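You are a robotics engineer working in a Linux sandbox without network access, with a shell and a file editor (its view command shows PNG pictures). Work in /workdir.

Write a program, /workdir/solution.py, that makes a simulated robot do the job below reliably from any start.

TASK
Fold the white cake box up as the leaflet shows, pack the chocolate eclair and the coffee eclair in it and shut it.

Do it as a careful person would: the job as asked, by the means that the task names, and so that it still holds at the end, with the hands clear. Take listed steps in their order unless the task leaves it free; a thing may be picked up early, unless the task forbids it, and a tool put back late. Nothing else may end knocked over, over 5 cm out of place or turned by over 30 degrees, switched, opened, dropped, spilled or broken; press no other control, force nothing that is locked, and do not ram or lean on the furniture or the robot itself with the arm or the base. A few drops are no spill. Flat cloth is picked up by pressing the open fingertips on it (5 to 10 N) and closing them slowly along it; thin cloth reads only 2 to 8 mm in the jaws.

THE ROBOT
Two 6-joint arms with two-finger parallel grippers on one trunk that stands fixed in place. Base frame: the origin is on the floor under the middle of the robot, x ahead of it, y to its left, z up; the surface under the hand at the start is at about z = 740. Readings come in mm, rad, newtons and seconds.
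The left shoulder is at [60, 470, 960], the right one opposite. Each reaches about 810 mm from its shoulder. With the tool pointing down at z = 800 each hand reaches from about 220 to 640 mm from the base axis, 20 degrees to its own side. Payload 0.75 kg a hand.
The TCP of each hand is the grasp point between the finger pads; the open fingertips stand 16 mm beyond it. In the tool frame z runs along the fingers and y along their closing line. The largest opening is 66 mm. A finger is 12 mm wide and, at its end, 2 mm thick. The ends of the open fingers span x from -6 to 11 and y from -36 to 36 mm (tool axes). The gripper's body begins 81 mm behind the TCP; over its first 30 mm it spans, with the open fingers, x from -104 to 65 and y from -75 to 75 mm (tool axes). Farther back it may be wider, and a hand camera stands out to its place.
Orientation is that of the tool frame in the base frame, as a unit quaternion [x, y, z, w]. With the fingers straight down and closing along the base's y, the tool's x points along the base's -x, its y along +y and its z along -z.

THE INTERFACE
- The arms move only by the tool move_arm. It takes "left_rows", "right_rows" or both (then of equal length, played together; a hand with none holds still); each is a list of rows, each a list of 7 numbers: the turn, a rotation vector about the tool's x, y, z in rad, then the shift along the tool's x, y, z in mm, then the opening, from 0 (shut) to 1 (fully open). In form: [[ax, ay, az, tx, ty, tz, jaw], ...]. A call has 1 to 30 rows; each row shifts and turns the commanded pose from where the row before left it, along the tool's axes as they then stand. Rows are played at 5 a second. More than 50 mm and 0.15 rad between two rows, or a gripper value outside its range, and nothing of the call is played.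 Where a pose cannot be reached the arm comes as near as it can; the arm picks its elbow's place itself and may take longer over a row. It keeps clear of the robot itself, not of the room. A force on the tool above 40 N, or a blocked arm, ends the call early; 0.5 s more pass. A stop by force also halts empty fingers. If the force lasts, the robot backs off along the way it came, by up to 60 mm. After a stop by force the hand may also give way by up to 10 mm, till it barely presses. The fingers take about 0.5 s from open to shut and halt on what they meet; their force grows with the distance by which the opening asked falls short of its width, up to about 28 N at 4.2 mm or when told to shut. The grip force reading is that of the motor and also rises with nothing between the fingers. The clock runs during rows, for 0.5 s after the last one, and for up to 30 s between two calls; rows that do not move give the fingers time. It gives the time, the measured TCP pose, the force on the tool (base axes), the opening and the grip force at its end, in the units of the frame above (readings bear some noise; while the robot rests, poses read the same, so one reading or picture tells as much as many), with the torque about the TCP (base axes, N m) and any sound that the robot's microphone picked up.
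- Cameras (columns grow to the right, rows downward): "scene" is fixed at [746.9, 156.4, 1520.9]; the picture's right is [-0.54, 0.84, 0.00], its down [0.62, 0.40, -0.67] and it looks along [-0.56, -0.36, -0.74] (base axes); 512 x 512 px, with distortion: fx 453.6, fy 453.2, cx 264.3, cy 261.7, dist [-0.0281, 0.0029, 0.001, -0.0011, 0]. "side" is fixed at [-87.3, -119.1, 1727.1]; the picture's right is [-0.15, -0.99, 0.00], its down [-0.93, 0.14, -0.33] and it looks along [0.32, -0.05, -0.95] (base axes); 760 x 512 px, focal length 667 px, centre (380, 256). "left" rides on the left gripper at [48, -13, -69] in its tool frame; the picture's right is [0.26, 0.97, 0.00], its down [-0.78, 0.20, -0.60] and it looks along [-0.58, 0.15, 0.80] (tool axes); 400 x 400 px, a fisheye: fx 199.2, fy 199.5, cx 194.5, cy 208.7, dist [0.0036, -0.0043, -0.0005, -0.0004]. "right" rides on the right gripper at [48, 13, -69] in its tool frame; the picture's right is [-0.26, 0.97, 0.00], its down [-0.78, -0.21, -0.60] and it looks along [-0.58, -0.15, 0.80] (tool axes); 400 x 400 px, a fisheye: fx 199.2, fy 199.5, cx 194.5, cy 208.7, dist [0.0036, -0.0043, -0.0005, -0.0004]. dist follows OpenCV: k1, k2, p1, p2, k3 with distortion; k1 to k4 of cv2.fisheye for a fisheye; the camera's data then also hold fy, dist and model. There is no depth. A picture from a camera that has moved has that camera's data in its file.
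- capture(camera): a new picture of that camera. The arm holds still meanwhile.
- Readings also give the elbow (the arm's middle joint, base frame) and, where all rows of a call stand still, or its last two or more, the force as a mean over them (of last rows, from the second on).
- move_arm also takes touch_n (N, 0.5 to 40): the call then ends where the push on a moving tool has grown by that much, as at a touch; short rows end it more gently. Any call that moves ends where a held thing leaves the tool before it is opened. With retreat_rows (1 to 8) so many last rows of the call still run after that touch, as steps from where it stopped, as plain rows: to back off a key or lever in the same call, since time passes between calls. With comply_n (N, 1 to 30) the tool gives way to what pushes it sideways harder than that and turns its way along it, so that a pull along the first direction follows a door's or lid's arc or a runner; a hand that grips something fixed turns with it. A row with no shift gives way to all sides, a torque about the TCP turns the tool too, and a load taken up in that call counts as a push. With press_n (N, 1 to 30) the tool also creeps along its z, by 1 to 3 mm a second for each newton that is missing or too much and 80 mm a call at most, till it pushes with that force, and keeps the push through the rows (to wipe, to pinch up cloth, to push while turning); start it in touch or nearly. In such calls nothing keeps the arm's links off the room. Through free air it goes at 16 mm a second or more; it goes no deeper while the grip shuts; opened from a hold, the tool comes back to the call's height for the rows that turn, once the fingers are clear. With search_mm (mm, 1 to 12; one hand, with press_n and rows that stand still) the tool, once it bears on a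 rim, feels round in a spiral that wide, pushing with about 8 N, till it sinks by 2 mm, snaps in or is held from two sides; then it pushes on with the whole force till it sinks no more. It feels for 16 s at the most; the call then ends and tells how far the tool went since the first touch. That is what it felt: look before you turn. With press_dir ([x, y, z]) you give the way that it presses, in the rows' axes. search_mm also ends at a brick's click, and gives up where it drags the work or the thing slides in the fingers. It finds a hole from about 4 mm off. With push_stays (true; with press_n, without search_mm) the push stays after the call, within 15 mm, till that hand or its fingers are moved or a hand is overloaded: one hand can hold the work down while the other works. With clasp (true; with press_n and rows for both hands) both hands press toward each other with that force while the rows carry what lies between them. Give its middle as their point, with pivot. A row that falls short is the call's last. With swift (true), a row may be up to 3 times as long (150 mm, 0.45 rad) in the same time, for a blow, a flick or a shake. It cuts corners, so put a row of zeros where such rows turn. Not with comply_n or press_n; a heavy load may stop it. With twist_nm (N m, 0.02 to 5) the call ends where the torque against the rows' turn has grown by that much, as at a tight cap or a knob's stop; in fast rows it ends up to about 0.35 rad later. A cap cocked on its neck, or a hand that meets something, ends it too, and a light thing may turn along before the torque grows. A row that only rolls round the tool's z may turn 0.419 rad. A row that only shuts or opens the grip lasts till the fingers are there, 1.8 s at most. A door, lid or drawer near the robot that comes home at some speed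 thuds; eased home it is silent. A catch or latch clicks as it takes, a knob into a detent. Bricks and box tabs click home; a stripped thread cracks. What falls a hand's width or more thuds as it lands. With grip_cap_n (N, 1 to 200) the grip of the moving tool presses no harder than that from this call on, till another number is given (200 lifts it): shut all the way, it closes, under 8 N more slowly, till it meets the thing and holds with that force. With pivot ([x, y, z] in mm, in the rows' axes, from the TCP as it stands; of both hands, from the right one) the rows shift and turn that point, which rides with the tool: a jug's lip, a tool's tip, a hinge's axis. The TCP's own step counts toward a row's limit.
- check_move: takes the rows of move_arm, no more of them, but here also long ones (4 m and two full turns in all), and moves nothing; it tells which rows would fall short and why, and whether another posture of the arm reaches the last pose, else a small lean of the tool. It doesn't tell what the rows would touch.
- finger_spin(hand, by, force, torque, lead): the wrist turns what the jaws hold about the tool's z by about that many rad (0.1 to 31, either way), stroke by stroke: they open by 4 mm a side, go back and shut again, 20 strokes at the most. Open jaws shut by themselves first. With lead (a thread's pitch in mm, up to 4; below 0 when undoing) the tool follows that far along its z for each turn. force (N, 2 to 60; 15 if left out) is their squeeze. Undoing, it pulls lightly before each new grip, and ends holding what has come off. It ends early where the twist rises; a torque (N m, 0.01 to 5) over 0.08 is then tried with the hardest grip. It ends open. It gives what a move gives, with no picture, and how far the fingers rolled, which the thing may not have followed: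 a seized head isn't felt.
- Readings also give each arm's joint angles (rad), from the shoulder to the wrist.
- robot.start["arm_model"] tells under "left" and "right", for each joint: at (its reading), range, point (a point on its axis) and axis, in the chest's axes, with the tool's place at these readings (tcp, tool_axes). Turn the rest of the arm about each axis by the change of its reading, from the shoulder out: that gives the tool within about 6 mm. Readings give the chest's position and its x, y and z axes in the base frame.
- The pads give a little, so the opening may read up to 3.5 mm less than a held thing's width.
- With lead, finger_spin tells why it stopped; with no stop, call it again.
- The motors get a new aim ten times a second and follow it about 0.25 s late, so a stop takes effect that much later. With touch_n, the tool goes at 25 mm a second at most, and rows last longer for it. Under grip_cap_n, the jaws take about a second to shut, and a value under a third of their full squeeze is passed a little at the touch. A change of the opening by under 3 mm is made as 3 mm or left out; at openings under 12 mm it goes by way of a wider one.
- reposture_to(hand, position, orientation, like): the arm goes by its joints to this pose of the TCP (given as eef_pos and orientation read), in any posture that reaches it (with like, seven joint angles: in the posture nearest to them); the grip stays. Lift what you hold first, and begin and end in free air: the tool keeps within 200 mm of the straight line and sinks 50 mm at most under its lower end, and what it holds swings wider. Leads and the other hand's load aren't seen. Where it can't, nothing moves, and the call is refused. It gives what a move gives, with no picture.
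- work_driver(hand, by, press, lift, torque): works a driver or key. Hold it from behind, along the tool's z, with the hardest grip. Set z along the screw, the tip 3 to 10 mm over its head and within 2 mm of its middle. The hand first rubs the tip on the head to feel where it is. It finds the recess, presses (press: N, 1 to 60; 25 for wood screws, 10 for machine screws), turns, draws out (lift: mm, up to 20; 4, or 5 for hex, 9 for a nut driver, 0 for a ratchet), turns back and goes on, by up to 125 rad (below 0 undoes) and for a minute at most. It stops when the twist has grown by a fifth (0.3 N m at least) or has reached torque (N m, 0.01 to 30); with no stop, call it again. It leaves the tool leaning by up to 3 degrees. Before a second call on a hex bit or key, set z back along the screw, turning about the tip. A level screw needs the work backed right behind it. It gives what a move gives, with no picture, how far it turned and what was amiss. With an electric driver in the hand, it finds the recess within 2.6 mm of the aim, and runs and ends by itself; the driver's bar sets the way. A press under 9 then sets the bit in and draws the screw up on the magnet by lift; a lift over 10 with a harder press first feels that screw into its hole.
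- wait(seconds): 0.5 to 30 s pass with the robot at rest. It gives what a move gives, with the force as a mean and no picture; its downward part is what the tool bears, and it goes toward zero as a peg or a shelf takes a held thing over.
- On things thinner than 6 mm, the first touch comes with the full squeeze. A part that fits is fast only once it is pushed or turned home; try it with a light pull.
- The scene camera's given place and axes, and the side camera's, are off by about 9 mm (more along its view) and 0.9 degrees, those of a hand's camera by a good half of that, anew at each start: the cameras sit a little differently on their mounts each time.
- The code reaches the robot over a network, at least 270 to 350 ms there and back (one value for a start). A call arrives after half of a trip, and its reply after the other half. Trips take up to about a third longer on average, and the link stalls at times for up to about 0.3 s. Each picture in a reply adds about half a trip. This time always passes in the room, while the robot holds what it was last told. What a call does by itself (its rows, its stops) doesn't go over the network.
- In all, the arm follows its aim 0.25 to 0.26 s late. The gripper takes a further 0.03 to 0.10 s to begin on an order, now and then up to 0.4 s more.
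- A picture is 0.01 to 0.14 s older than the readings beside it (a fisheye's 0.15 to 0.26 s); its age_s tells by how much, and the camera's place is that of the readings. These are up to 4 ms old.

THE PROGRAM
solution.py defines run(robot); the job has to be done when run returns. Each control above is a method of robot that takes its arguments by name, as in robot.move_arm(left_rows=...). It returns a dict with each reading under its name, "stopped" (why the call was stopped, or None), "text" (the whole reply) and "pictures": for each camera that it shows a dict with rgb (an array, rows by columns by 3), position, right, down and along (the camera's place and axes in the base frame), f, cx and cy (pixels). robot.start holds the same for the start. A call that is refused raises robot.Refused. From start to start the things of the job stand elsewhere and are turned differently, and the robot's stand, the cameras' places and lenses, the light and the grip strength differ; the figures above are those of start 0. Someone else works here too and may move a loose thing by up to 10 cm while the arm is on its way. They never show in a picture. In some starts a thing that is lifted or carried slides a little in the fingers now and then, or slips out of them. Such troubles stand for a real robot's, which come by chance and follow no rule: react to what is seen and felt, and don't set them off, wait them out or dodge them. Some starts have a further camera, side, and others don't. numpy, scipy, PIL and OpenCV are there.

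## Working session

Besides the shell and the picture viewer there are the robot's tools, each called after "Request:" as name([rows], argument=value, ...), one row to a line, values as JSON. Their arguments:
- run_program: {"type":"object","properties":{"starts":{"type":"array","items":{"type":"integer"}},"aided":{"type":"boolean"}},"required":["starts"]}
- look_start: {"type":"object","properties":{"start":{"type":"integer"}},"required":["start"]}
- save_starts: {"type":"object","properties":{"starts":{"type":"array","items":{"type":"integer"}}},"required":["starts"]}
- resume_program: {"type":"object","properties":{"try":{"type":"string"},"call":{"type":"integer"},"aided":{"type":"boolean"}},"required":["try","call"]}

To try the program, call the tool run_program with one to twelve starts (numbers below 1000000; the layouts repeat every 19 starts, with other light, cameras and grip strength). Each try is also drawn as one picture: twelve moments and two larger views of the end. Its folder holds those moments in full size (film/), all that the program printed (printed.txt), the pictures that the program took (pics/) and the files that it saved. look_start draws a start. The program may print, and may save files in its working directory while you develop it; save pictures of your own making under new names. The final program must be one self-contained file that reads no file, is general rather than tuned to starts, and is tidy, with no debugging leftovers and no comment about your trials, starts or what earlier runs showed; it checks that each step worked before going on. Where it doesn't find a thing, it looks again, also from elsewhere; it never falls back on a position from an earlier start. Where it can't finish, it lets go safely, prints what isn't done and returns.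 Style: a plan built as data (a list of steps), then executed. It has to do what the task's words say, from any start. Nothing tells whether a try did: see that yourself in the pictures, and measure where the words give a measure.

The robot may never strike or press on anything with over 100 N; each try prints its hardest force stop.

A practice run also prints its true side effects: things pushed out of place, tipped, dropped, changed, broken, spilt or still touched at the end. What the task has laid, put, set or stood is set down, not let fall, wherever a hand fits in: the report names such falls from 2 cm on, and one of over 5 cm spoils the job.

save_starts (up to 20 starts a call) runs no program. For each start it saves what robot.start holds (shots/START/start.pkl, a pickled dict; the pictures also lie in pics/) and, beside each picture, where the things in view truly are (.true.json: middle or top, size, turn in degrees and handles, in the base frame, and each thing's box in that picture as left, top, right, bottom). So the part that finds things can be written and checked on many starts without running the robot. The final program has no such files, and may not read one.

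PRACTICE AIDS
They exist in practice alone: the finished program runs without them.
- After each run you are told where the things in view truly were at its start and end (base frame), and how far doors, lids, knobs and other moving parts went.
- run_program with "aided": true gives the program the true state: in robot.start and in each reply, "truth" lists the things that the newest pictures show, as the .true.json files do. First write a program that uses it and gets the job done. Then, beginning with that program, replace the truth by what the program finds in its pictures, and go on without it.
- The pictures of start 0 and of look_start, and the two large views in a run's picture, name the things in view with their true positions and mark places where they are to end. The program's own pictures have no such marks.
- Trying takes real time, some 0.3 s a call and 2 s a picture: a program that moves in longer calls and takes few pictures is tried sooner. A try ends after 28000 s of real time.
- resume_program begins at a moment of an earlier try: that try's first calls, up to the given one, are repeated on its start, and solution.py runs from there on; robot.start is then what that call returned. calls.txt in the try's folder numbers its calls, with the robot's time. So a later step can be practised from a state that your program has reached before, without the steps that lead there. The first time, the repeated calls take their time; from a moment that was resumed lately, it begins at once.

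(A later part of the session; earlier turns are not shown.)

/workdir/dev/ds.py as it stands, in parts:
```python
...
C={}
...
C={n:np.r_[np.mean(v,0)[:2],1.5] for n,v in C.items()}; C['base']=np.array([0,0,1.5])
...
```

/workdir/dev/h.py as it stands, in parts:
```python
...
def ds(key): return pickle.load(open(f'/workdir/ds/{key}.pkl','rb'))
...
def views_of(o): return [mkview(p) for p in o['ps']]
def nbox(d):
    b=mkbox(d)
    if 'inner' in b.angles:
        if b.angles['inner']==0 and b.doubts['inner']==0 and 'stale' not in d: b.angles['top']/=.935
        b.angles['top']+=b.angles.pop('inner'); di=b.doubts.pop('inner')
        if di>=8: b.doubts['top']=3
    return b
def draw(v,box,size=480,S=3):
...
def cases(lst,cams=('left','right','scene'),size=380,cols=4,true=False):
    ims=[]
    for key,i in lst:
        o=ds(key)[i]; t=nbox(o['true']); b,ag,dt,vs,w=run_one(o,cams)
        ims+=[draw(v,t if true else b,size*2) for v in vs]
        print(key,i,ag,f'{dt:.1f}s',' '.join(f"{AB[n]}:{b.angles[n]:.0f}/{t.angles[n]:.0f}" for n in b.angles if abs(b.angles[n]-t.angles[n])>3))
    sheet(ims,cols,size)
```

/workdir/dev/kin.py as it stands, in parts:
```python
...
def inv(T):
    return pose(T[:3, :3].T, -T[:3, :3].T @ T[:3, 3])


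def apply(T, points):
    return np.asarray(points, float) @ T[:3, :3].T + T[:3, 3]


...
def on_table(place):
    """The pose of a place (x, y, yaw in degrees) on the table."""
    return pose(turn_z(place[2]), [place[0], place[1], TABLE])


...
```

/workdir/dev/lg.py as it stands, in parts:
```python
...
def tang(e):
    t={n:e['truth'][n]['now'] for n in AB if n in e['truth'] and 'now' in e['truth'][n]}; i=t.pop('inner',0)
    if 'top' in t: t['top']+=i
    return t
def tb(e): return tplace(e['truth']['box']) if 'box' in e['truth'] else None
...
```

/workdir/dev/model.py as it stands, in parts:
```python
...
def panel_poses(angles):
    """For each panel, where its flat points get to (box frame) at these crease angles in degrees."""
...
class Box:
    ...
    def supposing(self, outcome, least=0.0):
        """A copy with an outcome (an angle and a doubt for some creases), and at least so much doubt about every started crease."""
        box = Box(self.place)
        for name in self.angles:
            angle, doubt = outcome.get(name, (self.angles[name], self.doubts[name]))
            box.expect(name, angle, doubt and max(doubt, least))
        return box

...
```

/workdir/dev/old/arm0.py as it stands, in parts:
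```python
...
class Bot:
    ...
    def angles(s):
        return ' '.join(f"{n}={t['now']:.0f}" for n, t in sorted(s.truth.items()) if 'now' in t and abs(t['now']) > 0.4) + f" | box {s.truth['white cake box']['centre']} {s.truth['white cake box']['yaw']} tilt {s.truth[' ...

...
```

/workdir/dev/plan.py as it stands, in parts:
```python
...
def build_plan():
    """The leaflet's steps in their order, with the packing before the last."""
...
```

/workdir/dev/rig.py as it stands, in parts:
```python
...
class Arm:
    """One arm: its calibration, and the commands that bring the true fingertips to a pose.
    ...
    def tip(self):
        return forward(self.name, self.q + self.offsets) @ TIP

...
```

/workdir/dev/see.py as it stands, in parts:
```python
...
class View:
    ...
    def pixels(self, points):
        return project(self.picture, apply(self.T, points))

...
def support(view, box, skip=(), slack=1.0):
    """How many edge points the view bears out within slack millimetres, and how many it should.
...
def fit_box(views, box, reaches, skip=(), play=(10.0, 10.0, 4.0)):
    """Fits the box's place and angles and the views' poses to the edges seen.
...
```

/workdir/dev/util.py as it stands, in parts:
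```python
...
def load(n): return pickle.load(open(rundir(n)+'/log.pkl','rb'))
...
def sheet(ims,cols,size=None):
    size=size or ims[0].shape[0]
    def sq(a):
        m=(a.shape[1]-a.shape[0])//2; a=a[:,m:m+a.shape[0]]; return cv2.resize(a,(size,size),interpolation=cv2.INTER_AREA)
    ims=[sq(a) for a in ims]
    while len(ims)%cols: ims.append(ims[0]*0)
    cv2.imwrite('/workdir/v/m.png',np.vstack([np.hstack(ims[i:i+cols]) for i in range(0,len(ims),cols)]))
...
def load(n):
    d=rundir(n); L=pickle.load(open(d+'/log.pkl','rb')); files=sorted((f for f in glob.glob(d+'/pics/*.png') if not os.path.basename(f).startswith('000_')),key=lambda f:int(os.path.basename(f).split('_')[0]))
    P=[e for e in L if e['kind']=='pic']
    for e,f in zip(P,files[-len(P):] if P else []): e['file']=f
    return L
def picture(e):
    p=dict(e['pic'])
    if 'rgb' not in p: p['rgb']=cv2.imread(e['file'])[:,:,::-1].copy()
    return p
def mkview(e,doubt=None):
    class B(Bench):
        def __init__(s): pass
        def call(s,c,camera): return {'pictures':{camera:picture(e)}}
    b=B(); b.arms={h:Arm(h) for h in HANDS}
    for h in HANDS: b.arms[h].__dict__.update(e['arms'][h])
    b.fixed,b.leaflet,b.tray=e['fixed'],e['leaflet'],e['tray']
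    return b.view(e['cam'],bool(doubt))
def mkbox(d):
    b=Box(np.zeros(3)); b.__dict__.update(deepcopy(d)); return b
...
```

```bash
cd /workdir/dev; python lg.py 77.127 s 7 7 | cut -c1-170; python lg.py 77.127 300 330 | cut -c1-140; python lg.py 77.131 s 11 11| cut -c1-150;  python lg.py 77.131 s 16 17| cut -c1-190
```

```text
[305] 694s 7.0 lift the inner wall's edge |  | 363,-148,-4 e3  top:14/-0 out of the right hand's reach
[323] 733s 7.1 lift the inner wall's edge |  | 363,-148,-4 e3  top:14/-0 out of the right hand's reach
[339] 764s 7.2 lift the inner wall's edge |  | 363,-148,-4 e3  top:14/-0 out of the right hand's reach
[356] 796s 7.3 lift the inner wall's edge |  | 362,-148,-4 e3  top:14/-0 out of the right hand's reach
[373] 829s 7.4 lift the inner wall's edge |  | 362,-148,-4 e3  top:14/-0 out of the right hand's reach
[390] 862s 7.5 lift the inner wall's edge |  | 363,-148,-4 e3  top:14/-0 out of the right hand's reach
[407] 894s 7.6 lift the inner wall's edge |  | 362,-148,-4 e3  top:14/-0 out of the right hand's reach
[424] 927s 7.7 lift the inner wall's edge | top=9 | 361,-164,-4    
[446] 973s 7.8 lift the inner wall's edge | top=15 | 360,-171,-5    
[464] 1008s 7.9 lift the inner wall's edge | top=26 | 359,-177,-5    
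[479] 1040s 7.10 lift the inner wall's edge | top=41 | 358,-182,-4    
[494] 1073s 7.11 lift the inner wall's edge | top=55 | 357,-186,-4    
[509] 1106s 7.12 lift the inner wall's edge | top=66 | 355,-194,-4    OK
300 inspect:1087 l -45,73,114 e-1,1,-1 w25 F-9,12,1    
302 OBS ('left',) [(286, 334)]  -3,0,0 
302 acted  
303 park:1122    
304 park:1125 r -3,-30,116 e-2,0,1 w50 F2,2,-6  363,-150,-5  
305 park:1125    
305 attempt lift the inner wall's edge 
306 park:1125    
307 park:1125    
308 inspect:1087 r -7,146,116 e-5,0,1 w65 F-6,-11,1    
310 OBS ('right',) [(271, 341)]  -0,3,0 
311 land:1375 r -5,165,58 e-3,0,1 w65 F-10,-21,1    
312 land:1376 r -4,165,14 e-3,0,1 w65 F4,6,3    
313 settle:557 r -4,165,10 e-3,0,-3 w65 F-6,-14,4    
314 settle:557 r -3,164,9 e-1,-1,-3 w65 F7,14,1    
314 blocked  out of the right hand's reach
315 back_off:1149 r -5,163,12 e-2,0,2 w65 F13,27,-6    
316 back_off:1150 r -9,160,56 e-3,-2,-2 w65 F1,1,-8    
317 park:1125 r -12,157,116 e-2,1,3 w65 F13,26,-1    
318 park:1125    
319 park:1125    
322 OBS ('left', 'right') [(270, 333)]  -6,6,0 top:5/-0
323 act:2052    
323 attempt lift the inner wall's edge 
324 inspect:1087 r -14,152,117 e-7,2,2 w65 F-9,-20,-2    
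325 inspect:1087    
327 OBS ('right',) [(268, 339)]  -0,3,0 
328 land:1375 r -5,166,59 e-4,1,2 w65 F-9,-19,1    
329 land:1376 r -5,164,11 e-4,-1,-1 w65 F-10,-23,3    
330 settle:557 r -3,165,12 e-1,0,-1 w65 F1,1,2    
330 blocked  out of the right hand's reach
[572] 1294s 11.0 stand the lid's near wing  | nw=18 | 340,-145,9    
[591] 1328s 11.1 stand the lid's near wing  | nw=34 | 342,-144,10    
[605] 1358s 11.2 stand the lid's near wing  | nw=46 | 342,-144,10    
[618] 1387s 11.3 stand the lid's near wing  | nw=66 | 347,-144,10 e3  nw:56/66 
[630] 1418s 11.4 stand the lid's near wing  |  | 353,-144,11   nw:56/66 
[642] 1448s 11.5 stand the lid's near wing  |  | 358,-142,12   nw:56/66 
[654] 1479s 11.6 stand the lid's near wing  |  | 364,-141,12   nw:57/66 
[666] 1509s 11.7 stand the lid's near wing  |  | 370,-140,13   ffe:94/90 nw:54/66 
[678] 1539s 11.8 stand the lid's near wing  |  | 376,-138,14   ffe:94/90 nw:54/66 
[690] 1570s 11.9 stand the lid's near wing  |  | 381,-138,15   fs:85/89 nw:51/66 
[702] 1600s 11.10 stand the lid's near wing  |  | 385,-136,15   ffe:94/90 nw:53/66 fr:84/89 
[714] 1631s 11.11 stand the lid's near wing  |  | 390,-136,16   ffe:94/90 fr:79/89 
[726] 1661s 11.12 stand the lid's near wing  | fw=86 nw=98 | 397,-133,16   fs:84/89 fbe:84/78 fr:75/89 OK
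[892] 2025s 16.0 pack the first eclair |  | 346,-103,11 e10  ffe:75/90 nfe:95/90 fbe:100/94 nbe:101/93 fr:66/90 bk:50/42 lid:1/11 fl:41/53 OK
[924] 2104s 17.0 pack the second eclair | bk=39 | 346,-103,11   ffe:75/90 nfe:95/90 fbe:100/93 nbe:101/93 fr:66/89 bk:50/39 lid:1/11 fl:41/53 the box does not look as expected
[964] 2195s 17.1 pack the second eclair |  | 346,-103,11   ffe:75/90 nfe:95/90 fbe:100/93 nbe:101/93 fr:66/89 bk:50/39 lid:1/11 fl:41/53 the box does not look as expected
[980] 2227s 17.2 pack the second eclair |  | 346,-103,11   ffe:75/90 nfe:95/90 fbe:100/93 nbe:101/93 fr:66/89 bk:50/39 lid:1/11 fl:41/53 the box does not look as expected
[996] 2259s 17.3 pack the second eclair |  | 346,-103,11   ffe:75/90 nfe:95/90 fbe:100/93 nbe:101/93 fr:66/89 bk:50/39 lid:1/11 fl:41/53 the box does not look as expected
[1012] 2291s 17.4 pack the second eclair | bk=37 lid=10 | 355,-125,7   ffe:81/90 nfe:105/90 nbe:110/93 top:184/179 fl:41/53 
```

```bash
cd /workdir/dev; python el.py 77 | cut -c1-260
```

```text
77.120 110s ['scene'] box [-3.7 -1.3 -0.8] tray [-4.2  2.4  0.5] leaf [0.8 0.  0.1]
    967f126 0.81cof(-0,2,1) 969t35 0.79cof(-1,3,1) 972t9 0.74cof(-1,3,1) 989c63 0.78cof(2,-2,2) | 
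    991c63 0.79cof(2,-2,2) 993f126 0.77cho(-1,2,1) 995t35 0.73cho(-1,3,1) 997t9 0.77cho(-1,3,1) 1014c63 0.78cho(2,-3,1) 1014c63 0.76cof(1,-3,2) | 
77.121 131s ['side', 'scene'] box [ 0.4 -0.7 -1.1] tray [-4.  -1.6  0.7] leaf [ 0.  -3.6  0.4]
    871f126 0.85cho(3,-3,1) 874t35 0.78cho(4,-2,1) 877t9 0.81cho(4,-2,1) 894c63 0.83cho(2,1,-1) | 
    896c63 0.83cho(2,1,2) 898f126 0.83cof(5,-3,1) 900t35 0.84cof(5,-2,1) 904t9 0.78cof(4,-1,1) 923c63 0.82cho(1,0,-1) 923c63 0.76cof(-1,1,2) | 
77.122 118s ['scene'] box [-6.3  0.7 -0.3] tray [-0.6 -1.8  1.3] leaf [2.2 0.6 0. ]
    769f126 0.82cof(1,1,1) 772t35 0.85cof(2,3,1) 776t9 0.82cof(2,3,1) | the box does not loo
    825f126 0.75cho(1,0,1) 827t35 0.79cho(0,1,1) 831t9 0.87cho(2,1,1) | the box does not loo
77.123 126s ['scene'] box [-1.9  2.5  1. ] tray [ 1.4 -1.1  0.3] leaf [ 1.4 -4.5  0.3]
    899f126 0.80cof(1,2,-0) 901t35 0.77cof(1,2,-0) 905t9 0.77cof(-1,2,-0) 921c63 0.76cof(-1,-0,-1) | 
    923c63 0.76cof(0,-0,-1) 925f126 0.65cho(1,2,-0) 927t35 0.65cho(0,2,-0) 929t9 0.68cho(0,2,-0) | the jaws hold no ecl
    951c63 0.77cof(-0,0,-1) 953f126 0.75cho(0,3,-1) 955t35 0.66cho(1,3,1) 957t9 0.70cho(0,4,1) 975c63 0.76cof(0,-0,-1) 975c63 0.72cho(0,-1,-2) | 
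77.124 119s ['scene'] box [-3.5 -0.7 -0.6] tray [-4.3 -0.4 -1.4] leaf [3.5 3.9 0.2]
    924f126 0.79cho(-1,1,1) 926t35 0.59cho(-0,1,1) 928t9 0.70cho(-0,1,1) 945c63 0.76cho(-1,-0,1) | 
    947c63 0.77cho(-1,-0,1) 949f126 0.78cof(-1,1,1) 951t35 0.84cof(-1,1,1) 955t9 0.81cof(-1,1,1) 974c63 0.77cho(-1,0,1) 974c63 0.77cof(-0,-2,1) | 
77.125 119s ['scene'] box [-1.3 -3.5 -0.4] tray [1.2 0.1 3.4] leaf [ 0.3  0.4 -1. ]
    901f126 0.82cho(-2,-0,-0) 904t35 0.88cho(-3,3,-0) 906t9 0.87cho(-2,2,-0) 920c63 0.80cho(-1,0,-1) | 
    922c63 0.80cho(-1,0,-1) 924f126 0.79cof(-1,-1,-0) 926t35 0.83cof(-0,0,-0) 928t9 0.82cof(-0,0,-0) 945c63 0.78cho(-1,1,-1) 945c63 0.75cof(-0,2,-0) | 
77.126 114s ['side', 'scene'] box [-1.1  3.5 -0.1] tray [-0.9 -1.3  1.4] leaf [-0.6  2.1  0.4]
    1059f126 0.84cof(2,1,2) 1061t35 0.81cof(2,-0,2) 1065t9 0.76cof(1,1,-1) 1085c63 0.80cof(0,-1,-1) | 
    1087c63 0.81cof(0,-1,-1) 1089f126 0.81cho(2,2,-1) 1091t35 0.55cho(2,25,2) 1094t9 0.29cho(1,18,-3) | the eclair is no lon
    1109c63 0.82cof(-0,-1,-1) 1111f126 0.81cho(2,2,-1) 1113t35 0.50cho(2,26,2) 1116t9 0.31cho(2,25,7) | the eclair is no lon
    1131c63 0.82cof(-1,-1,-1) 1133f126 0.83cho(1,2,2) 1135t35 0.52cho(2,26,-1) 1138t9 0.33cho(1,18,-3) | the eclair is no lon
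    1153c63 0.82cof(-0,-1,-1) 1155f126 0.83cho(2,1,2) 1157t35 0.53cho(1,26,2) 1160t9 0.32cho(1,18,-1) | the eclair is no lon
    1175c63 0.83cof(-0,-1,-1) 1177f126 0.81cho(2,2,2) 1179t35 0.50cho(1,25,2) 1183t9 0.31cho(1,18,-1) | the eclair is no lon
77.127 129s ['scene'] box [ 0.2 -2.4 -0.7] tray [-5.9 -3.2 -1.3] leaf [-3.6 -0.7  0.4]
    949f126 0.84cof(3,-0,-1) 951t35 0.81cof(2,1,-1) 953t9 0.72cof(2,2,-1) 970c63 0.77cof(-0,-1,-1) | 
    972c63 0.77cof(-0,-1,-1) 974f126 0.84cho(2,-1,-1) 977t35 0.64cho(1,2,-1) 979t9 0.69cho(1,2,-1) 995c63 0.83cof(-0,0,-1) 995c63 0.80cho(1,0,-1) | 
77.128 122s ['scene'] box [-2.7 -4.4 -0.2] tray [ 2.6 -0.8 -0.8] leaf [ 2.3 -1.  -1.1]
    868f126 0.72cof(1,-4,-2) 870t35 0.84cof(0,-5,1) 872t9 0.20cof(38,3,-46) | the eclair is no lon
    887f126 0.73cho(0,-4,1) 889t35 0.75cho(0,-4,1) 893t9 0.80cho(0,-4,-2) 909c63 0.75cho(1,0,-1) | 
    911c63 0.75cho(1,0,-1) 913f126 0.71cof(0,-5,0) 915t35 0.79cof(0,-4,0) 918t9 0.76cof(-1,-5,0) 933c63 0.74cho(1,-1,-1) 933c63 0.70cof(1,-1,0) | 
77.129 122s ['scene'] box [-0.1  1.2  0. ] tray [-2.3 -1.  -0.7] leaf [-0.5 -1.6 -0.7]
    882f126 0.78cof(1,-1,0) 884t35 0.81cof(-0,-3,0) 886t9 0.76cof(1,-2,0) 901c63 0.79cof(-0,1,0) | 
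    903c63 0.77cof(-1,1,0) 905f126 0.73cho(1,-1,0) 908t35 0.63cho(2,-3,0) 910t9 0.69cho(1,-3,0) 926c63 0.82cho(-1,-0,-1) 926c63 0.82cof(-1,-0,0) | 
77.130 118s ['scene'] box [-3.1 -3.5 -0.4] tray [-6.   2.2  0.4] leaf [ 2.7 -0.6  0.1]
    905f126 0.84cof(2,2,-0) 907t35 0.79cof(1,1,-0) 910t9 0.76cof(1,0,-0) 925c63 0.75cof(-1,0,2) | 
    927c63 0.76cof(-1,-1,2) 929f126 0.80cho(0,2,-0) 932t35 0.59cho(-1,3,2) 934t9 0.63cho(0,2,-0) 949c63 0.79cho(2,0,-1) 949c63 0.73cof(-2,0,-1) | 
77.131 132s ['scene'] box [-6.6  0.2 -0.2] tray [-2.9 -1.8  1.2] leaf [ 2.2  2.9 -0.8]
    900f126 0.79cho(-0,1,0) 902t35 0.86cho(-3,-1,0) 905t9 0.88cho(-3,-0,0) 923c63 0.74cho(-1,0,1) | 
    925c63 0.75cho(-2,-1,1) 927f126 0.73cof(-0,1,0) 930t35 0.84cof(-3,-2,0) 934t9 0.81cof(-4,-1,0) | the box does not loo
    1020c63 0.80cof(-1,0,1) 1020c63 0.80cof(-1,0,1) 1022f126 0.23-- 1024f126 0.41cof(-0,8,1) 1026f126 0.23-- 1028f126 0.24-- 1030f126 0.21-- 1032f126 0.73cof(-1,-1,1) 1035t35 0.84cof(-2,-3,1) 1039t9 0.82cof(-3,-1,2) 1057c63 0.72cho(-0,-0,1) | 
```

```bash
cd /workdir/dev; cat > ob.py <<'E'
# ob.py KEY:call ... : the pictures of the observation that ends at that call, with the believed box
exec(open('/workdir/dev/h.py').read())
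ims=[]
for a in sys.argv[1:]:
    key,n=a.split(':'); L=load(key)
    i=[k for k,e in enumerate(L) if e['n']==int(n) and e['kind'] in('observe','eclair')]
    if L[i[0]]['kind']=='eclair':
        p=[x for x in L[:i[0]] if x['kind']=='pic'][-1]; v=mkview(p); im=cv2.resize(picture(p)['rgb'][:,:,::-1].copy(),None,fx=2,fy=2); m=cv2.resize(v.clear,None,fx=2,fy=2)<.5; im[m,0]=np.minimum(255,im[m,0].astype(int)+70)
        cv2.polylines(im,[(v.pixels(apply(on_table(L[i[0]]['found'][0]),[(-5,-40,27),(5,-40,27),(5,40,27),(-5,40,27)]))*2).astype('i4')],True,(0,255,0)); ims.append(im); continue
    e=L[i[0]]; ps=[x for x in L[:i[0]] if x['kind']=='pic'][-(len(e['hands'])+len([x for x in L[:i[0]] if x['kind']=='pic'][-1]['fixed'])):]
    vs=[mkview(p) for p in ps]; b=mkbox(e['box']); c=b.supposing({}); c.doubts=dict.fromkeys(c.doubts,0); fit_box(vs,c,(4,2),play=(.1,.1,.1))
    ims+=[draw(v,b,800) for v in vs]; print(a,[(p['cam'],support(v,b).round()) for p,v in zip(ps,vs)])
sheet(ims,min(4,len(ims)),400)
E
python ob.py 77.126:1091 77.131:629 77.122:417 77.131:922
```

```text
77.131:629 [('right', array([189., 230.])), ('scene', array([ 85., 104.]))]Traceback (most recent call last):
  File "/workdir/dev/ob.py", line 12, in <module>
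    ims+=[draw(v,b,800) for v in vs]; print(a,[(p['cam'],support(v,b).round()) for p,v in zip(ps,vs)])
          ~~~~^^^^^^^^^
  File "<string>", line 20, in draw
  File "<string>", line 71, in crop
    return umr_minimum(a, axis, None, out, keepdims, initial, where)
ValueError: zero-size array to reduction operation minimum which has no identity
```

View /workdir/v/m.png

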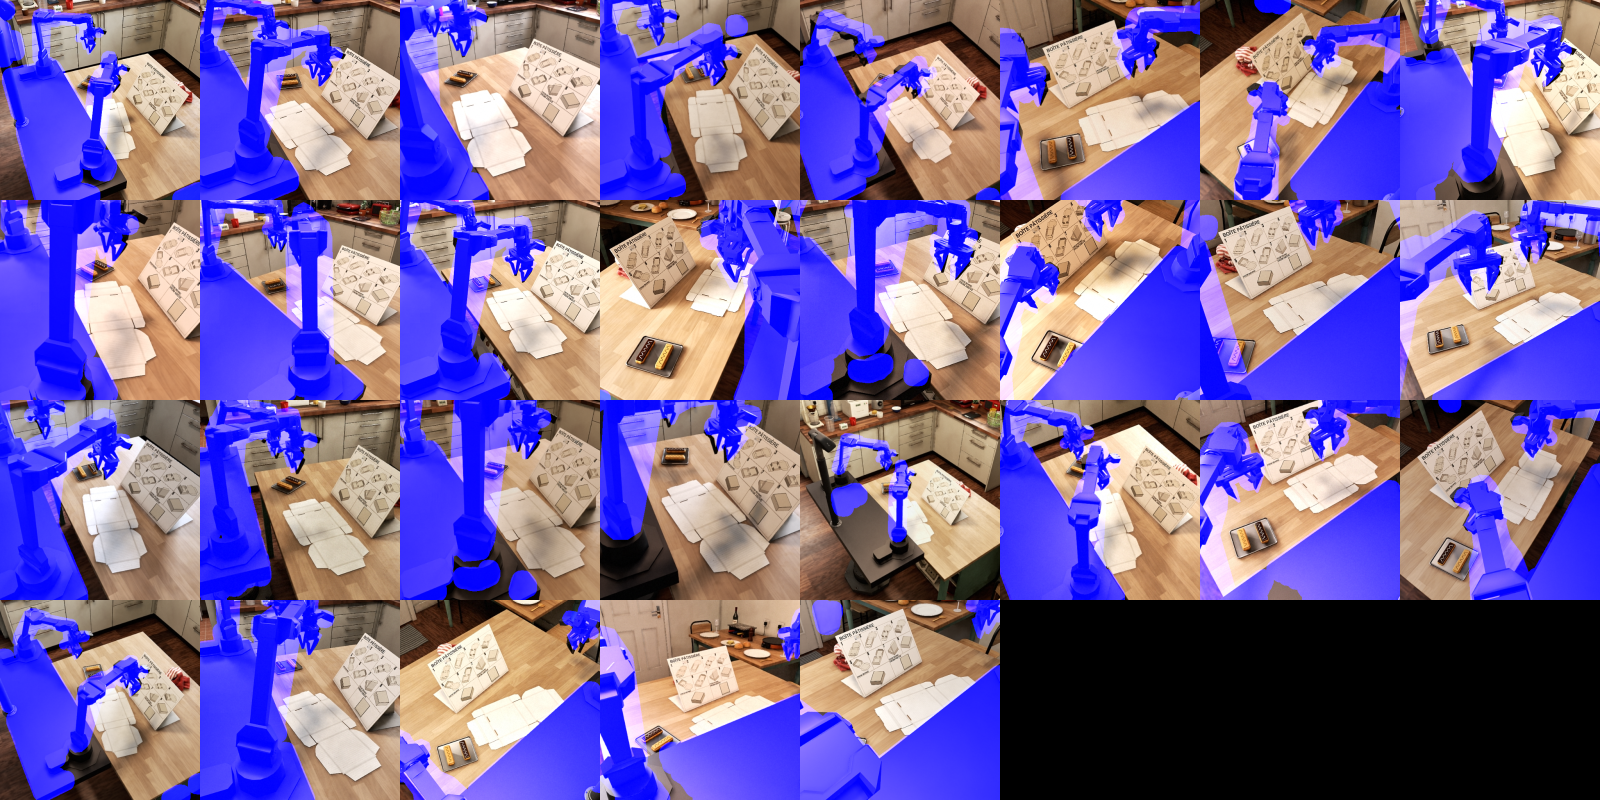

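```bash
cd /workdir/dev; sed -i 's/    ims+=\[draw(v,b,800) for v in vs\]/    ims+=[draw(v,b,800) for v in vs if support(v,b)[1]>5]/' ob.py; python ob.py 77.126:1091 77.131:629 77.122:417 77.131:922
```

```text
77.131:629 [('right', array([189., 230.])), ('scene', array([ 85., 104.]))]
77.122:417 [('left', array([0., 0.])), ('right', array([135., 155.])), ('scene', array([62., 73.]))]
77.131:922 [('left', array([184., 285.])), ('scene', array([18., 34.]))]
```

View /workdir/v/m.png

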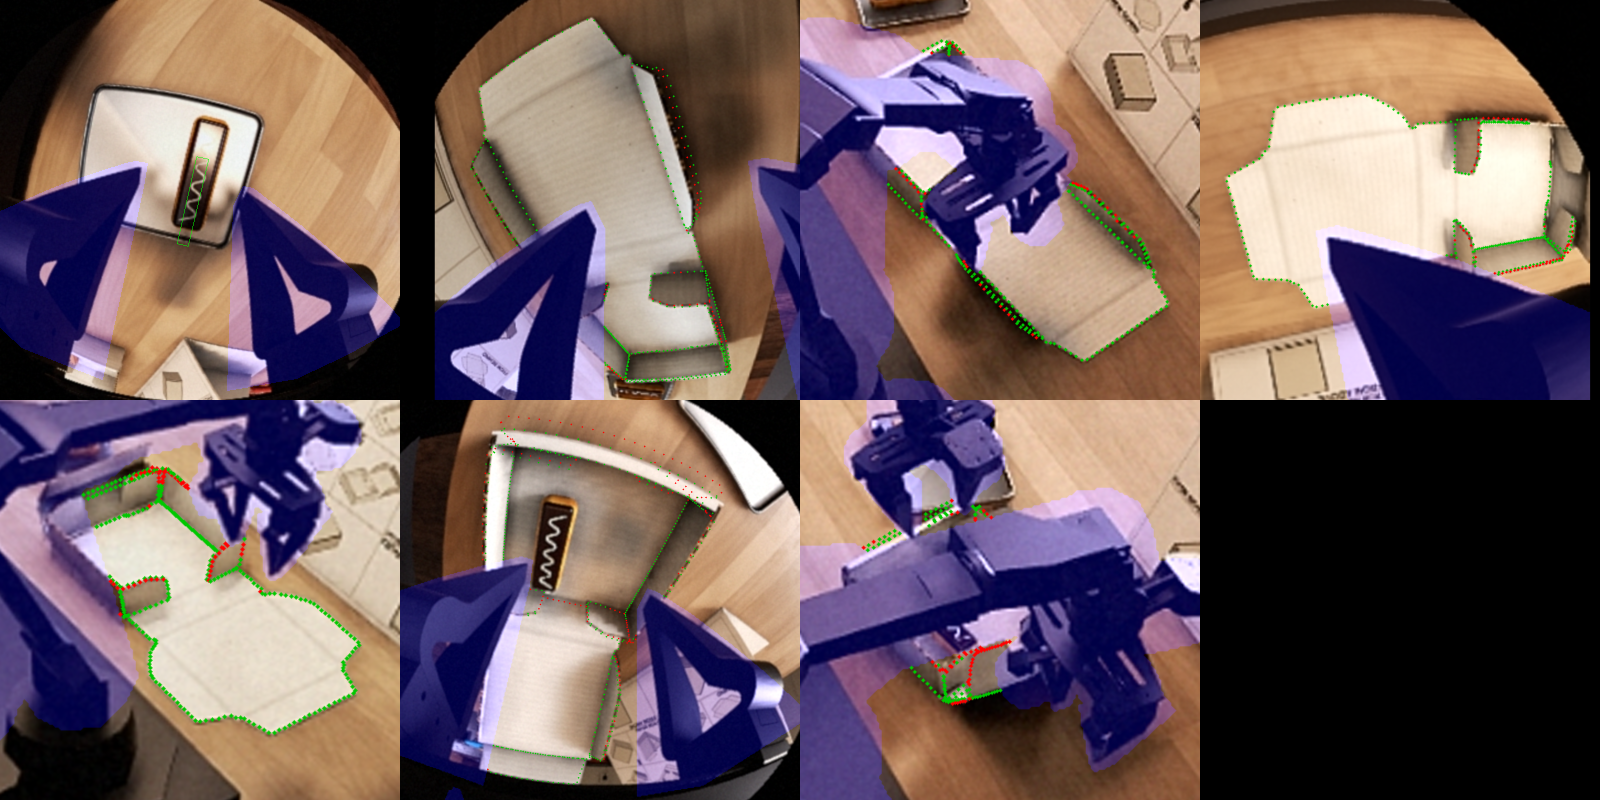

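```bash
cd /workdir/dev; cat > le.py <<'E'
# le.py RUN: every first-stage lift: attempt number, angle before > after
exec(open('/workdir/dev/lg.py').read().split("if __name__")[0])
W={1:'far side',2:'near side',7:'top',10:'far wing',11:'near wing',12:'flap'}
for s,w in W.items():
    out=[]
    for d in sorted(glob.glob(f'/workdir/runs/{int(sys.argv[1]):03d}_*')):
        L=pickle.load(open(d+'/log.pkl','rb')); o='';step=-1
        for e in L:
            if e['kind']=='attempt': step=e['step']; a0=tang(e).get(w,0); att=e['attempt']; pk=0; used=False; ws=[]
            if step==s and e['kind']=='move' and any(x.startswith('lift_edge') for x in e['stack']):
                used=True; pk=max(pk,tang(e).get(w,0))
                if e['arms']['right']['gap']<60 and e['arms']['right']['push'].any(): ws.append(e['arms']['right']['width'])
            if step==s and e['kind']=='acted' and used: o+=f" {a0:.0f}>{pk:.0f}(w{ws[0]:.0f},{ws[-1]:.0f})"
        out.append(d[-3:]+o)
    print(w,'|'.join(out))
E
python le.py 77; cat ds.py ev.py
```

```text
far side 120 -0>7(w65,54) 7>44(w63,56)|121 0>28(w66,52)|122 0>28(w65,52)|123 0>0(w66,53) 0>8(w62,52) 8>31(w65,51)|124 -0>8(w65,52) 8>44(w65,54)|125 -0>3(w65,51) 3>40(w63,55)|126 -0>8(w65,51) 8>43(w65,54)|127 0>8(w66,53) 8>43(w65,54)|128 0>12(w65,51) 8>45(w65,56)|129 0>7(w65,53) 7>42(w65,55)|130 0>28(w65,52) 11>48(w65,55)|131 0>29(w66,53)
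near side 120 1>39(w59,56)|121 0>39(w58,55)|122 0>40(w64,57)|123 0>40(w65,56)|124 1>40(w60,56)|125 1>38(w61,54)|126 1>28(w66,52) 8>48(w64,57)|127 1>39(w58,55)|128 1>41(w61,57)|129 1>40(w60,56)|130 1>40(w60,57)|131 1>40(w60,56)
top 120 -0>1(w64,54) 1>25(w59,54) 2>4(w66,54) 3>25(w65,55) 2>52(w66,59)|121 0>52(w63,58)|122 -0>51(w64,57)|123 -0>25(w66,55) 6>31(w65,55) 10>57(w65,56)|124 -0>47(w65,58) 12>61(w65,57)|125 -0>46(w63,58) 11>38(w66,56) 12>61(w66,56)|126 -0>25(w64,55) 6>52(w66,57)|127 -0>26(w61,55) 9>36(w66,54)|128 -0>53(w66,58)|129 -0>53(w65,58)|130 -0>28(w65,56) 14>66(w65,56)|131 -0>48(w65,58)
far wing 120 0>30(w57,42)|121 0>29(w57,44)|122 0>30(w57,43)|123 0>1(w58,42) 0>40(w56,48)|124 0>29(w57,44)|125 0>9(w56,44) 9>42(w56,45)|126 0>29(w57,44)|127 0>0(w57,41) 0>30(w55,40)|128 0>29(w57,43)|129 0>29(w56,43) 10>46(w57,45)|130 0>30(w57,42)|131 0>29(w56,44)
near wing 120 0>1(w57,44) 1>1(w57,42) 0>0(w57,43) 0>8(w57,42) 8>26(w57,42) 11>43(w57,46)|121 0>39(w57,46)|122 0>1(w57,43) 1>1(w57,43) 1>38(w57,49)|123 1>1(w57,44) 1>39(w57,47)|124 0>0(w57,43) 0>29(w58,45) 10>45(w57,46)|125 0>1(w57,43) 0>0(w57,44) 0>1(w57,43) 1>4(w56,43) 4>41(w56,46)|126 0>0(w57,43) 0>40(w58,46)|127 0>40(w57,48)|128 0>40(w57,49)|129 0>8(w58,43) 8>46(w57,47)|130 0>0(w57,44) 0>39(w57,46)|131 0>40(w56,48)
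flap 120 1>5(w57,41) 5>32(w57,41)|121 1>41(w57,48)|122 1>40(w57,47)|123 0>40(w57,48)|124 0>29(w56,42) 10>51(w57,46)|125 1>39(w57,46)|126 0>40(w57,48)|127 1>42(w57,49)|128 0>42(w57,48)|129 0>40(w57,47)|130 0>1(w57,45) 0>0(w57,43) 0>27(w57,44)|131 0>41(w57,48)
# ds.py RUN... : adds the observes of these runs to /workdir/ds/RUN_start.pkl (prior, true box, picture entries)
exec(open('/workdir/dev/util.py').read())
SHORT = {'left side':'far side','right side':'near side','left front ear':'far front ear','right front ear':'near front ear','left back ear':'far back ear','right back ear':'near back ear','left lid wing':'far wing','right lid wing':'near wing','front wall':'front','wall top':'top','inner wall':'inner','back wall':'back','lid flap':'flap','white cake box':'box'}
C={}
for d in glob.glob('/workdir/runs/071_*'):
    t=[e for e in pickle.load(open(d+'/log.pkl','rb')) if e['kind']=='observe'][0]['truth']
    if 'flap' in t and 'inner' in t:
        d=np.array(t['inner']['centre'])-t['flap']['centre']; B=on_table([*t['box']['centre'][:2],np.degrees(np.arctan2(d[1],d[0]))-90])
        for n in PANELS:
            if n in t: C.setdefault(n,[]).append(apply(inv(B),t[n]['centre']))
C={n:np.r_[np.mean(v,0)[:2],1.5] for n,v in C.items()}; C['base']=np.array([0,0,1.5])
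def true_box(tr,angles):
    b=Box(tplace(tr['box']))
    for n in b.angles: b.angles[n]=float(tr.get(n,{}).get('now',angles[n]))
    P=panel_poses(b.angles); ns=[n for n in PANELS if n in tr]; m=np.array([apply(P[n],C[n]) for n in ns]+[C['base']]); g=np.array([tr[n]['centre'] for n in ns]+[tr['box']['centre']])
    x=b.place; ok=np.linalg.norm(apply(on_table(x),m)-g,axis=1)<5
    x0=x.copy()
    x,_=solve(lambda x:np.r_[(apply(on_table(x),m)-g)[ok,:2].ravel(),(x-x0)*[.1,.1,.5]],x,[.01]*3,2); b.place=x
    b.stale=[n for n,o in zip(ns,ok) if not o]; b.tilt=tr['box'].get('tilt',0)
    return b
if __name__=='__main__':
  print({n:c[:2] for n,c in C.items()})
  os.makedirs('/workdir/ds',exist_ok=True)
  for r in sys.argv[1:]:
    for d in sorted(glob.glob(f'/workdir/runs/{int(r):03d}_*')):
        key=f"{int(r)}.{d.split('start')[1]}"; L=load(key); out=[]; dB=None; step=0
        st=[e for e in L if e['kind']=='attempt']
        if st and st[0]['step']>0: dB=pickle.loads(st[0]['state'])['mark']['dB']
        for i,e in enumerate(L):
            if e['kind']=='attempt': step=e['step']
            if e['kind']=='observe' and 'box' in e['truth']:
                k=len(e['hands'])+len(L[i-1].get('fixed',{})); ps=L[i-k:i]
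                t=true_box(e['truth'],e['box']['angles'])
                if dB is None: dB=on_table(e['box']['place'])@inv(on_table(t.place))
                t.place=place_of(dB@on_table(t.place))
                fn=[s.split(':')[0] for s in ps[0]['stack'] if s.split(':')[0] not in ('call','view','observe','<listcomp>','inspect')][0]
                out.append(dict(key=key,n=e['n'],step=step,fn=fn,prior=e['prior'],true=t.__dict__,ps=[{k:p[k] for k in ('cam','pic','file','arms','fixed','leaflet','tray')} for p in ps],got=e['box'],ok=e['ok']))
        pickle.dump(out,open(f'/workdir/ds/{key}.pkl','wb')); print(key,len(out),sum(bool(o['true']['stale']) for o in out),end=' | ')
# ev.py NAME [noside] [watched] [par=val...] [keys=a,b]: evaluates the tracker on the data set
import os; os.environ['OMP_NUM_THREADS']='1'; os.environ['OPENBLAS_NUM_THREADS']='1'
exec(open('/workdir/dev/h.py').read()); cv2.setNumThreads(1)
from multiprocessing import Pool
opt=dict(a.split('=') for a in sys.argv[2:] if '=' in a)
keys=opt.pop('keys').split(',') if 'keys' in opt else KEYS
cams=('left','right','scene') if 'noside' in sys.argv else None
def work(key):
    out=[]
    for i,o in enumerate(ds(key)):
        if cams and not any(p['cam'] in cams for p in o['ps']): continue
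        if 'watched' in sys.argv and max(o['prior']['doubts'].values())<8: continue
        t=nbox(o['true']); b,ag,dt,vs,w=run_one(o,cams); d,da=errs(b,t)
        out.append(dict(key=key,i=i,fn=o['fn'],d=d,da=da,w=w,ag=ag,dt=dt,b=b.angles,t=t.angles,stale=t.stale,tilt=t.tilt,prior=o['prior']))
    return out
def report(R,lim=6):
    for key in sorted({r['key'] for r in R}):
        rs=[r for r in R if r['key']==key]; m=np.median([r['d'] for r in rs],0)
        for r in rs: r['e']=np.hypot(*(r['d']-m)[:2])+1.5*abs((r['d']-m)[2])
    e=np.array([r['e'] for r in R]); print('place',np.percentile(e,[50,90,99,100]),'cpu',np.mean([r['dt'] for r in R]).round(2),'agree',np.percentile([r['ag'][0]/max(1,r['ag'][1]) for r in R],[0,1,5,50]).round(2)*100)
    for n in AB:
        x=np.array([r['da'][n] for r in R if n in r['w'] and n not in r['stale']])
        if len(x): print(f'{AB[n]} n{len(x)} m{np.median(x):.1f} p90={np.percentile(abs(x),90):.1f} >{lim}:{(abs(x)>lim).sum()}',end=' | ')
    print()
    for r in R:
        bad=[f"{AB[n]}:{r['b'][n]:.0f}/{r['t'][n]:.0f}"+('?' if n in r['stale'] else '') for n in r['w'] if abs(r['da'][n])>lim]
        if bad or r['e']>4: print(r['key'],r['i'],r['fn'][:9],f"e{r['e']:.0f}",r['ag'],*bad,end=' ; ')
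if __name__=='__main__':
    with Pool(2) as p: R=sum(p.map(work,keys,1),[])
    pickle.dump(R,open(f'/tmp/ev_{sys.argv[1]}.pkl','wb')); report(R)
```

```bash
cd /workdir/dev; cat > /tmp/a.py <<'E'
exec(open('/workdir/dev/lg.py').read().split("if __name__")[0])
W={1:'far side',2:'near side',7:'top',10:'far wing',11:'near wing',12:'flap'}; P=build_plan()
for s,w in W.items():
    out=[]; wall=P[s].things[0]
    for d in sorted(glob.glob('/workdir/runs/077_*')):
        L=pickle.load(open(d+'/log.pkl','rb')); step=-1
        dB=pickle.loads([e for e in L if e['kind']=='attempt'][-1]['state'])['mark']['dB']
        for e in L:
            if e['kind']=='attempt': step=e['step']; a0=tang(e).get(w,0); att=e['attempt']; pk=0; ms=[]
            if step==s and e['kind']=='move' and any(x.startswith('lift_edge') for x in e['stack']):
                pk=max(pk,tang(e).get(w,0)); A=Arm('right');A.__dict__.update(e['arms']['right']); F=dB@on_table(tb(e))@wall.frame; T=inv(F)@A.tip(); G=inv(F)@A.aim
                y=T[:3,1]*np.sign(T[0,1]); g=G[:3,1]*np.sign(G[0,1]); ms.append((np.degrees(np.arcsin(y[2])),np.degrees(np.arcsin(g[2])),T[:3,3]-y*A.width/2,T[:3,3]+y*A.width/2,A.width,A.push[2],A.gap,tang(e).get(w,0),F[:3,:3].T@e['r']['right_wrist_force']))
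            if step==s and e['kind']=='acted' and ms and a0<4:
                k=[i for i,m in enumerate(ms) if m[5]<-20][0]; a,b,c=ms[k:k+3]
                out.append(f"{d[-3:]} pk{pk:.0f} cmd{a[1]:.1f} t{a[0]:.1f},{b[0]:.1f} in{a[2][0]:.0f},{b[2][0]:.0f},{c[2][0]:.0f} z{a[2][2]:.1f} out{a[3][0]-wall.height:.0f},{b[3][0]-wall.height:.0f},{c[3][0]-wall.height:.0f} a{b[7]:.0f},{c[7]:.0f}")
    if s in (1,7,11): print(w); print('\n'.join(sorted(out,key=lambda o:int(o.split()[1][2:]))))
E
python /tmp/a.py
```

```text
far side
123 pk0 cmd-2.1 t-2.0,-2.0 in-18,-17,-17 z1.6 out-1,-1,-15 a0,0
125 pk3 cmd-2.1 t-1.9,-2.0 in-17,-17,-17 z2.1 out-0,-1,-16 a0,3
120 pk7 cmd-2.1 t-2.0,-2.2 in-17,-18,-13 z1.2 out-1,-2,-10 a0,7
129 pk7 cmd-2.1 t-2.0,-2.1 in-16,-16,-11 z2.3 out0,-0,-9 a0,7
123 pk8 cmd-2.8 t-2.4,-2.7 in-14,-14,-10 z1.9 out2,-1,-9 a0,8
124 pk8 cmd-2.1 t-1.9,-2.2 in-16,-15,-10 z2.2 out0,0,-9 a0,8
126 pk8 cmd-2.1 t-2.3,-2.4 in-16,-16,-11 z1.6 out0,0,-11 a-0,8
127 pk8 cmd-2.1 t-2.0,-2.1 in-17,-17,-14 z2.4 out-0,-0,-11 a0,8
128 pk12 cmd-2.1 t-2.0,-2.1 in-18,-18,-11 z2.5 out-2,-2,-9 a0,12
121 pk28 cmd-2.1 t-2.2,-2.1 in-18,-17,-19 z2.4 out-1,-1,-8 a0,28
122 pk28 cmd-2.1 t-1.8,-2.2 in-19,-19,-19 z2.7 out-2,-2,-7 a0,28
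130 pk28 cmd-2.1 t-1.9,-2.0 in-17,-17,-19 z2.5 out-0,-1,-8 a0,28
131 pk29 cmd-2.1 t-1.8,-1.9 in-17,-18,-19 z2.4 out-1,-2,-8 a1,29
125 pk40 cmd-2.9 t-2.6,-2.6 in-17,-16,-9 z2.2 out-1,-1,-5 a3,28
top
120 pk1 cmd-2.1 t-2.1,-2.4 in-11,-11,-4 z1.2 out1,0,-5 a0,0
120 pk4 cmd-0.8 t-0.7,-0.8 in-12,-12,-4 z1.0 out1,1,-4 a3,3
120 pk25 cmd-2.9 t-2.7,-2.7 in-12,-5,-4 z1.2 out1,1,-2 a0,25
120 pk25 cmd-0.7 t-0.9,-0.9 in-11,-11,-3 z0.6 out1,1,-3 a5,25
123 pk25 cmd-2.1 t-2.2,-2.2 in-11,-10,-6 z1.6 out2,2,-3 a0,25
126 pk25 cmd-2.1 t-2.2,-2.3 in-10,-10,-6 z2.1 out1,1,-3 a0,25
127 pk26 cmd-2.9 t-2.9,-2.9 in-10,-6,-7 z1.8 out2,2,-3 a0,26
130 pk28 cmd-2.1 t-2.1,-2.0 in-12,-10,-11 z3.1 out1,2,-4 a0,28
125 pk46 cmd-2.1 t-2.0,-2.2 in-8,-8,-7 z2.9 out3,2,-3 a0,25
124 pk47 cmd-2.1 t-2.2,-2.3 in-12,-12,-10 z0.8 out1,-0,-5 a0,27
131 pk48 cmd-2.1 t-1.8,-2.1 in-12,-11,-9 z3.5 out0,0,-5 a0,27
122 pk51 cmd-2.1 t-1.8,-2.1 in-11,-10,-11 z3.5 out1,1,-5 a0,28
120 pk52 cmd-1.8 t-2.0,-2.0 in-12,-13,-9 z0.3 out1,-0,-4 a4,30
121 pk52 cmd-2.1 t-2.4,-2.4 in-13,-10,-10 z1.9 out0,-0,-5 a0,27
128 pk53 cmd-2.1 t-2.2,-2.2 in-11,-11,-12 z2.8 out2,2,-4 a0,28
129 pk53 cmd-2.1 t-2.2,-2.3 in-13,-13,-13 z2.6 out0,-1,-6 a0,28
near wing
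120 pk0 cmd-1.3 t-1.0,-1.0 in-22,-21,-20 z1.8 out-5,-4,-18 a0,0
124 pk0 cmd-2.1 t-1.6,-1.4 in-18,-18,-18 z2.4 out-2,-2,-16 a0,0
125 pk0 cmd-1.6 t-1.3,-1.2 in-15,-15,-18 z1.6 out2,2,-15 a0,0
126 pk0 cmd-2.1 t-2.0,-2.4 in-17,-7,-6 z3.0 out-1,-4,-5 a0,0
130 pk0 cmd-2.1 t-1.7,-1.8 in-18,-12,-7 z2.2 out-1,3,-5 a0,0
120 pk1 cmd-2.1 t-2.1,-2.0 in-24,-17,-12 z1.9 out-7,-3,-10 a0,1
120 pk1 cmd-2.9 t-2.6,-2.7 in-17,-17,-10 z1.3 out-0,-6,-3 a1,1
122 pk1 cmd-2.1 t-1.9,-1.9 in-14,-14,-10 z2.4 out3,3,-8 a0,1
122 pk1 cmd-1.5 t-1.2,-1.3 in-13,-14,-10 z1.8 out4,3,-8 a1,1
123 pk1 cmd-2.1 t-1.6,-1.6 in-8,-8,-4 z2.2 out9,8,-1 a0,1
125 pk1 cmd-2.1 t-2.1,-2.0 in-15,-9,-7 z1.5 out1,1,-5 a1,0
125 pk1 cmd0.5 t0.8,0.2 in-15,-17,-16 z1.7 out1,-13,-15 a0,0
125 pk4 cmd-0.3 t0.2,-0.1 in-16,-12,-9 z1.6 out1,0,-7 a1,4
120 pk8 cmd-2.1 t-1.7,-1.9 in-20,-20,-7 z1.3 out-5,-6,-8 a0,8
129 pk8 cmd-2.1 t-2.0,-2.3 in-20,-19,-8 z2.4 out-2,-3,-7 a0,8
124 pk29 cmd-1.3 t-1.5,-1.3 in-19,-17,-18 z2.2 out-1,-0,-7 a1,29
122 pk38 cmd-0.2 t-0.2,-0.2 in-14,-14,-14 z1.9 out3,2,-3 a1,26
121 pk39 cmd-2.1 t-1.8,-1.9 in-13,-14,-10 z2.8 out2,-1,-5 a0,27
123 pk39 cmd-1.4 t-1.0,-1.2 in-8,-7,-7 z2.1 out9,4,-1 a1,26
130 pk39 cmd-2.9 t-2.6,-2.8 in-10,-9,-6 z1.8 out7,2,-1 a0,27
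126 pk40 cmd-2.9 t-2.4,-2.9 in-12,-12,-12 z2.6 out3,-3,-7 a0,27
127 pk40 cmd-2.1 t-2.1,-2.3 in-7,-7,-7 z3.0 out8,3,-1 a0,27
128 pk40 cmd-2.1 t-1.9,-2.2 in-8,-8,-9 z2.5 out8,5,-1 a0,28
131 pk40 cmd-2.1 t-1.8,-2.0 in-12,-12,-13 z2.4 out3,0,-5 a0,28
```

```bash
cd /workdir/dev; python - <<'E'
s=open('ds.py').read()
s=s.replace("    P=panel_poses(b.angles); ns=","    if 'top' in tr: b.angles['top']+=float(tr.get('inner',{}).get('now',0))\n    P=panel_poses(b.angles); ns=")
s=s.replace("print({n:c[:2] for n,c in C.items()})","pass")
open('ds.py','w').write(s)
E
python ds.py 77; echo; time python ev.py a watched keys=$(for s in 120 121 123 124 125 126 127 128 129 130 131; do echo -n 77.$s,; done | sed 's/,$//')
```

```text
77.120 84 61 | 77.121 73 43 | 77.122 91 50 | 77.123 82 55 | 77.124 82 56 | 77.125 79 55 | 77.126 95 58 | 77.127 88 51 | 77.128 81 61 | 77.129 80 53 | 77.130 79 48 | 77.131 99 64 | 
place [ 1.5  2.7  5.7 17.9] cpu 0.48 agree [48. 65. 69. 80.]
fs n54 m-0.2 p90=1.4 >6:0 | ns n61 m0.0 p90=1.3 >6:0 | ffe n11 m0.6 p90=0.8 >6:0 | nfe n11 m0.7 p90=1.0 >6:0 | fbe n11 m-0.5 p90=1.0 >6:0 | nbe n11 m-0.4 p90=0.8 >6:0 | fw n68 m-0.7 p90=1.9 >6:0 | nw n73 m-0.9 p90=7.4 >6:8 | fr n20 m-1.1 p90=13.0 >6:7 | top n84 m-1.0 p90=5.8 >6:6 | bk n32 m0.5 p90=1.6 >6:1 | lid n32 m-0.5 p90=1.8 >6:1 | fl n39 m-0.3 p90=2.1 >6:0 | 
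77.120 21 fold_ear e5 (279, 319) ; 77.120 37 lift_fron e2 (307, 409) top:50/66 ; 77.121 35 lift_fron e1 (437, 622) fr:7/20 ; 77.123 58 raise_wal e4 (294, 437) ; 77.125 35 lift_fron e3 (263, 351) fr:15/21 top:58/65 ; 77.127 25 recover e6 (270, 333) ; 77.127 27 recover e6 (266, 328) ; 77.127 29 recover e6 (266, 327) ; 77.127 31 recover e6 (266, 333) top:6/-0 ; 77.127 33 recover e6 (266, 330) ; 77.127 35 recover e6 (265, 331) ; 77.127 37 recover e5 (265, 327) ; 77.128 34 lift_fron e2 (214, 296) fr:10/23 ; 77.129 36 lift_fron e2 (266, 396) fr:9/22 ; 77.129 38 lift_fron e3 (278, 393) fr:16/26 ; 77.129 39 recover e2 (232, 265) fr:39/51 ; 77.130 34 lift_fron e2 (164, 209) top:46/55 ; 77.130 35 recover e3 (229, 286) top:54/60 ; 77.131 33 lift_fron e3 (198, 269) fr:10/22 ; 77.131 35 lift_fron e3 (197, 263) top:52/59 ; 77.131 51 raise_wal e1 (274, 334) nw:56/66 ; 77.131 52 raise_wal e1 (278, 333) nw:56/66 ; 77.131 53 raise_wal e1 (275, 336) nw:56/66 ; 77.131 54 raise_wal e1 (265, 331) nw:57/66 ; 77.131 55 raise_wal e1 (277, 341) nw:54/66 ; 77.131 56 raise_wal e1 (276, 343) nw:54/66 ; 77.131 57 raise_wal e1 (271, 340) nw:51/66 ; 77.131 58 raise_wal e1 (268, 340) nw:53/66 ; 77.131 75 raise_bac e18 (92, 191) bk:30/43 lid:34/12 ; 
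real	2m13.670s
user	4m10.347s
sys	0m0.601s
```

```bash
cd /workdir/dev; cat > /tmp/a.py <<'E'
exec(open('/workdir/dev/h.py').read())
cases([('77.128',34),('77.120',37),('77.129',36),('77.131',75)],size=400,cols=4)
o=ds('77.131')[51]; vs=views_of(o); b=nbox(o['got']); fit_box(vs,b,(4,2),('near wing',))
for a in range(45,90,3):
    b.angles['near wing']=a; print(a,[ (support(v,b,(),1.3)-support(v,b,('near wing',),1.3)).round().astype(int).tolist() for v in vs],end=' ')
E
python /tmp/a.py
```

```text
77.128 34 (214, 296) 0.7s fr:10/23
77.120 37 (307, 409) 0.6s fr:17/22 top:50/66
77.129 36 (266, 396) 0.6s fr:9/22 top:58/62
77.131 75 (92, 191) 0.7s fr:79/90 bk:30/43 lid:34/12 nfe:94/90
45 [[5, 24], [5, 14]] 48 [[7, 22], [5, 14]] 51 [[9, 22], [5, 14]] 54 [[11, 22], [8, 13]] 57 [[12, 20], [6, 12]] 60 [[15, 19], [-4, 3]] 63 [[12, 18], [-8, -4]] 66 [[9, 18], [-8, -6]] 69 [[8, 18], [5, 9]] 72 [[1, 17], [10, 15]] 75 [[-1, 15], [18, 25]] 78 [[-5, 7], [14, 27]] 81 [[-5, 0], [14, 27]] 84 [[16, 27], [15, 29]] 87 [[20, 38], [15, 29]] 
```

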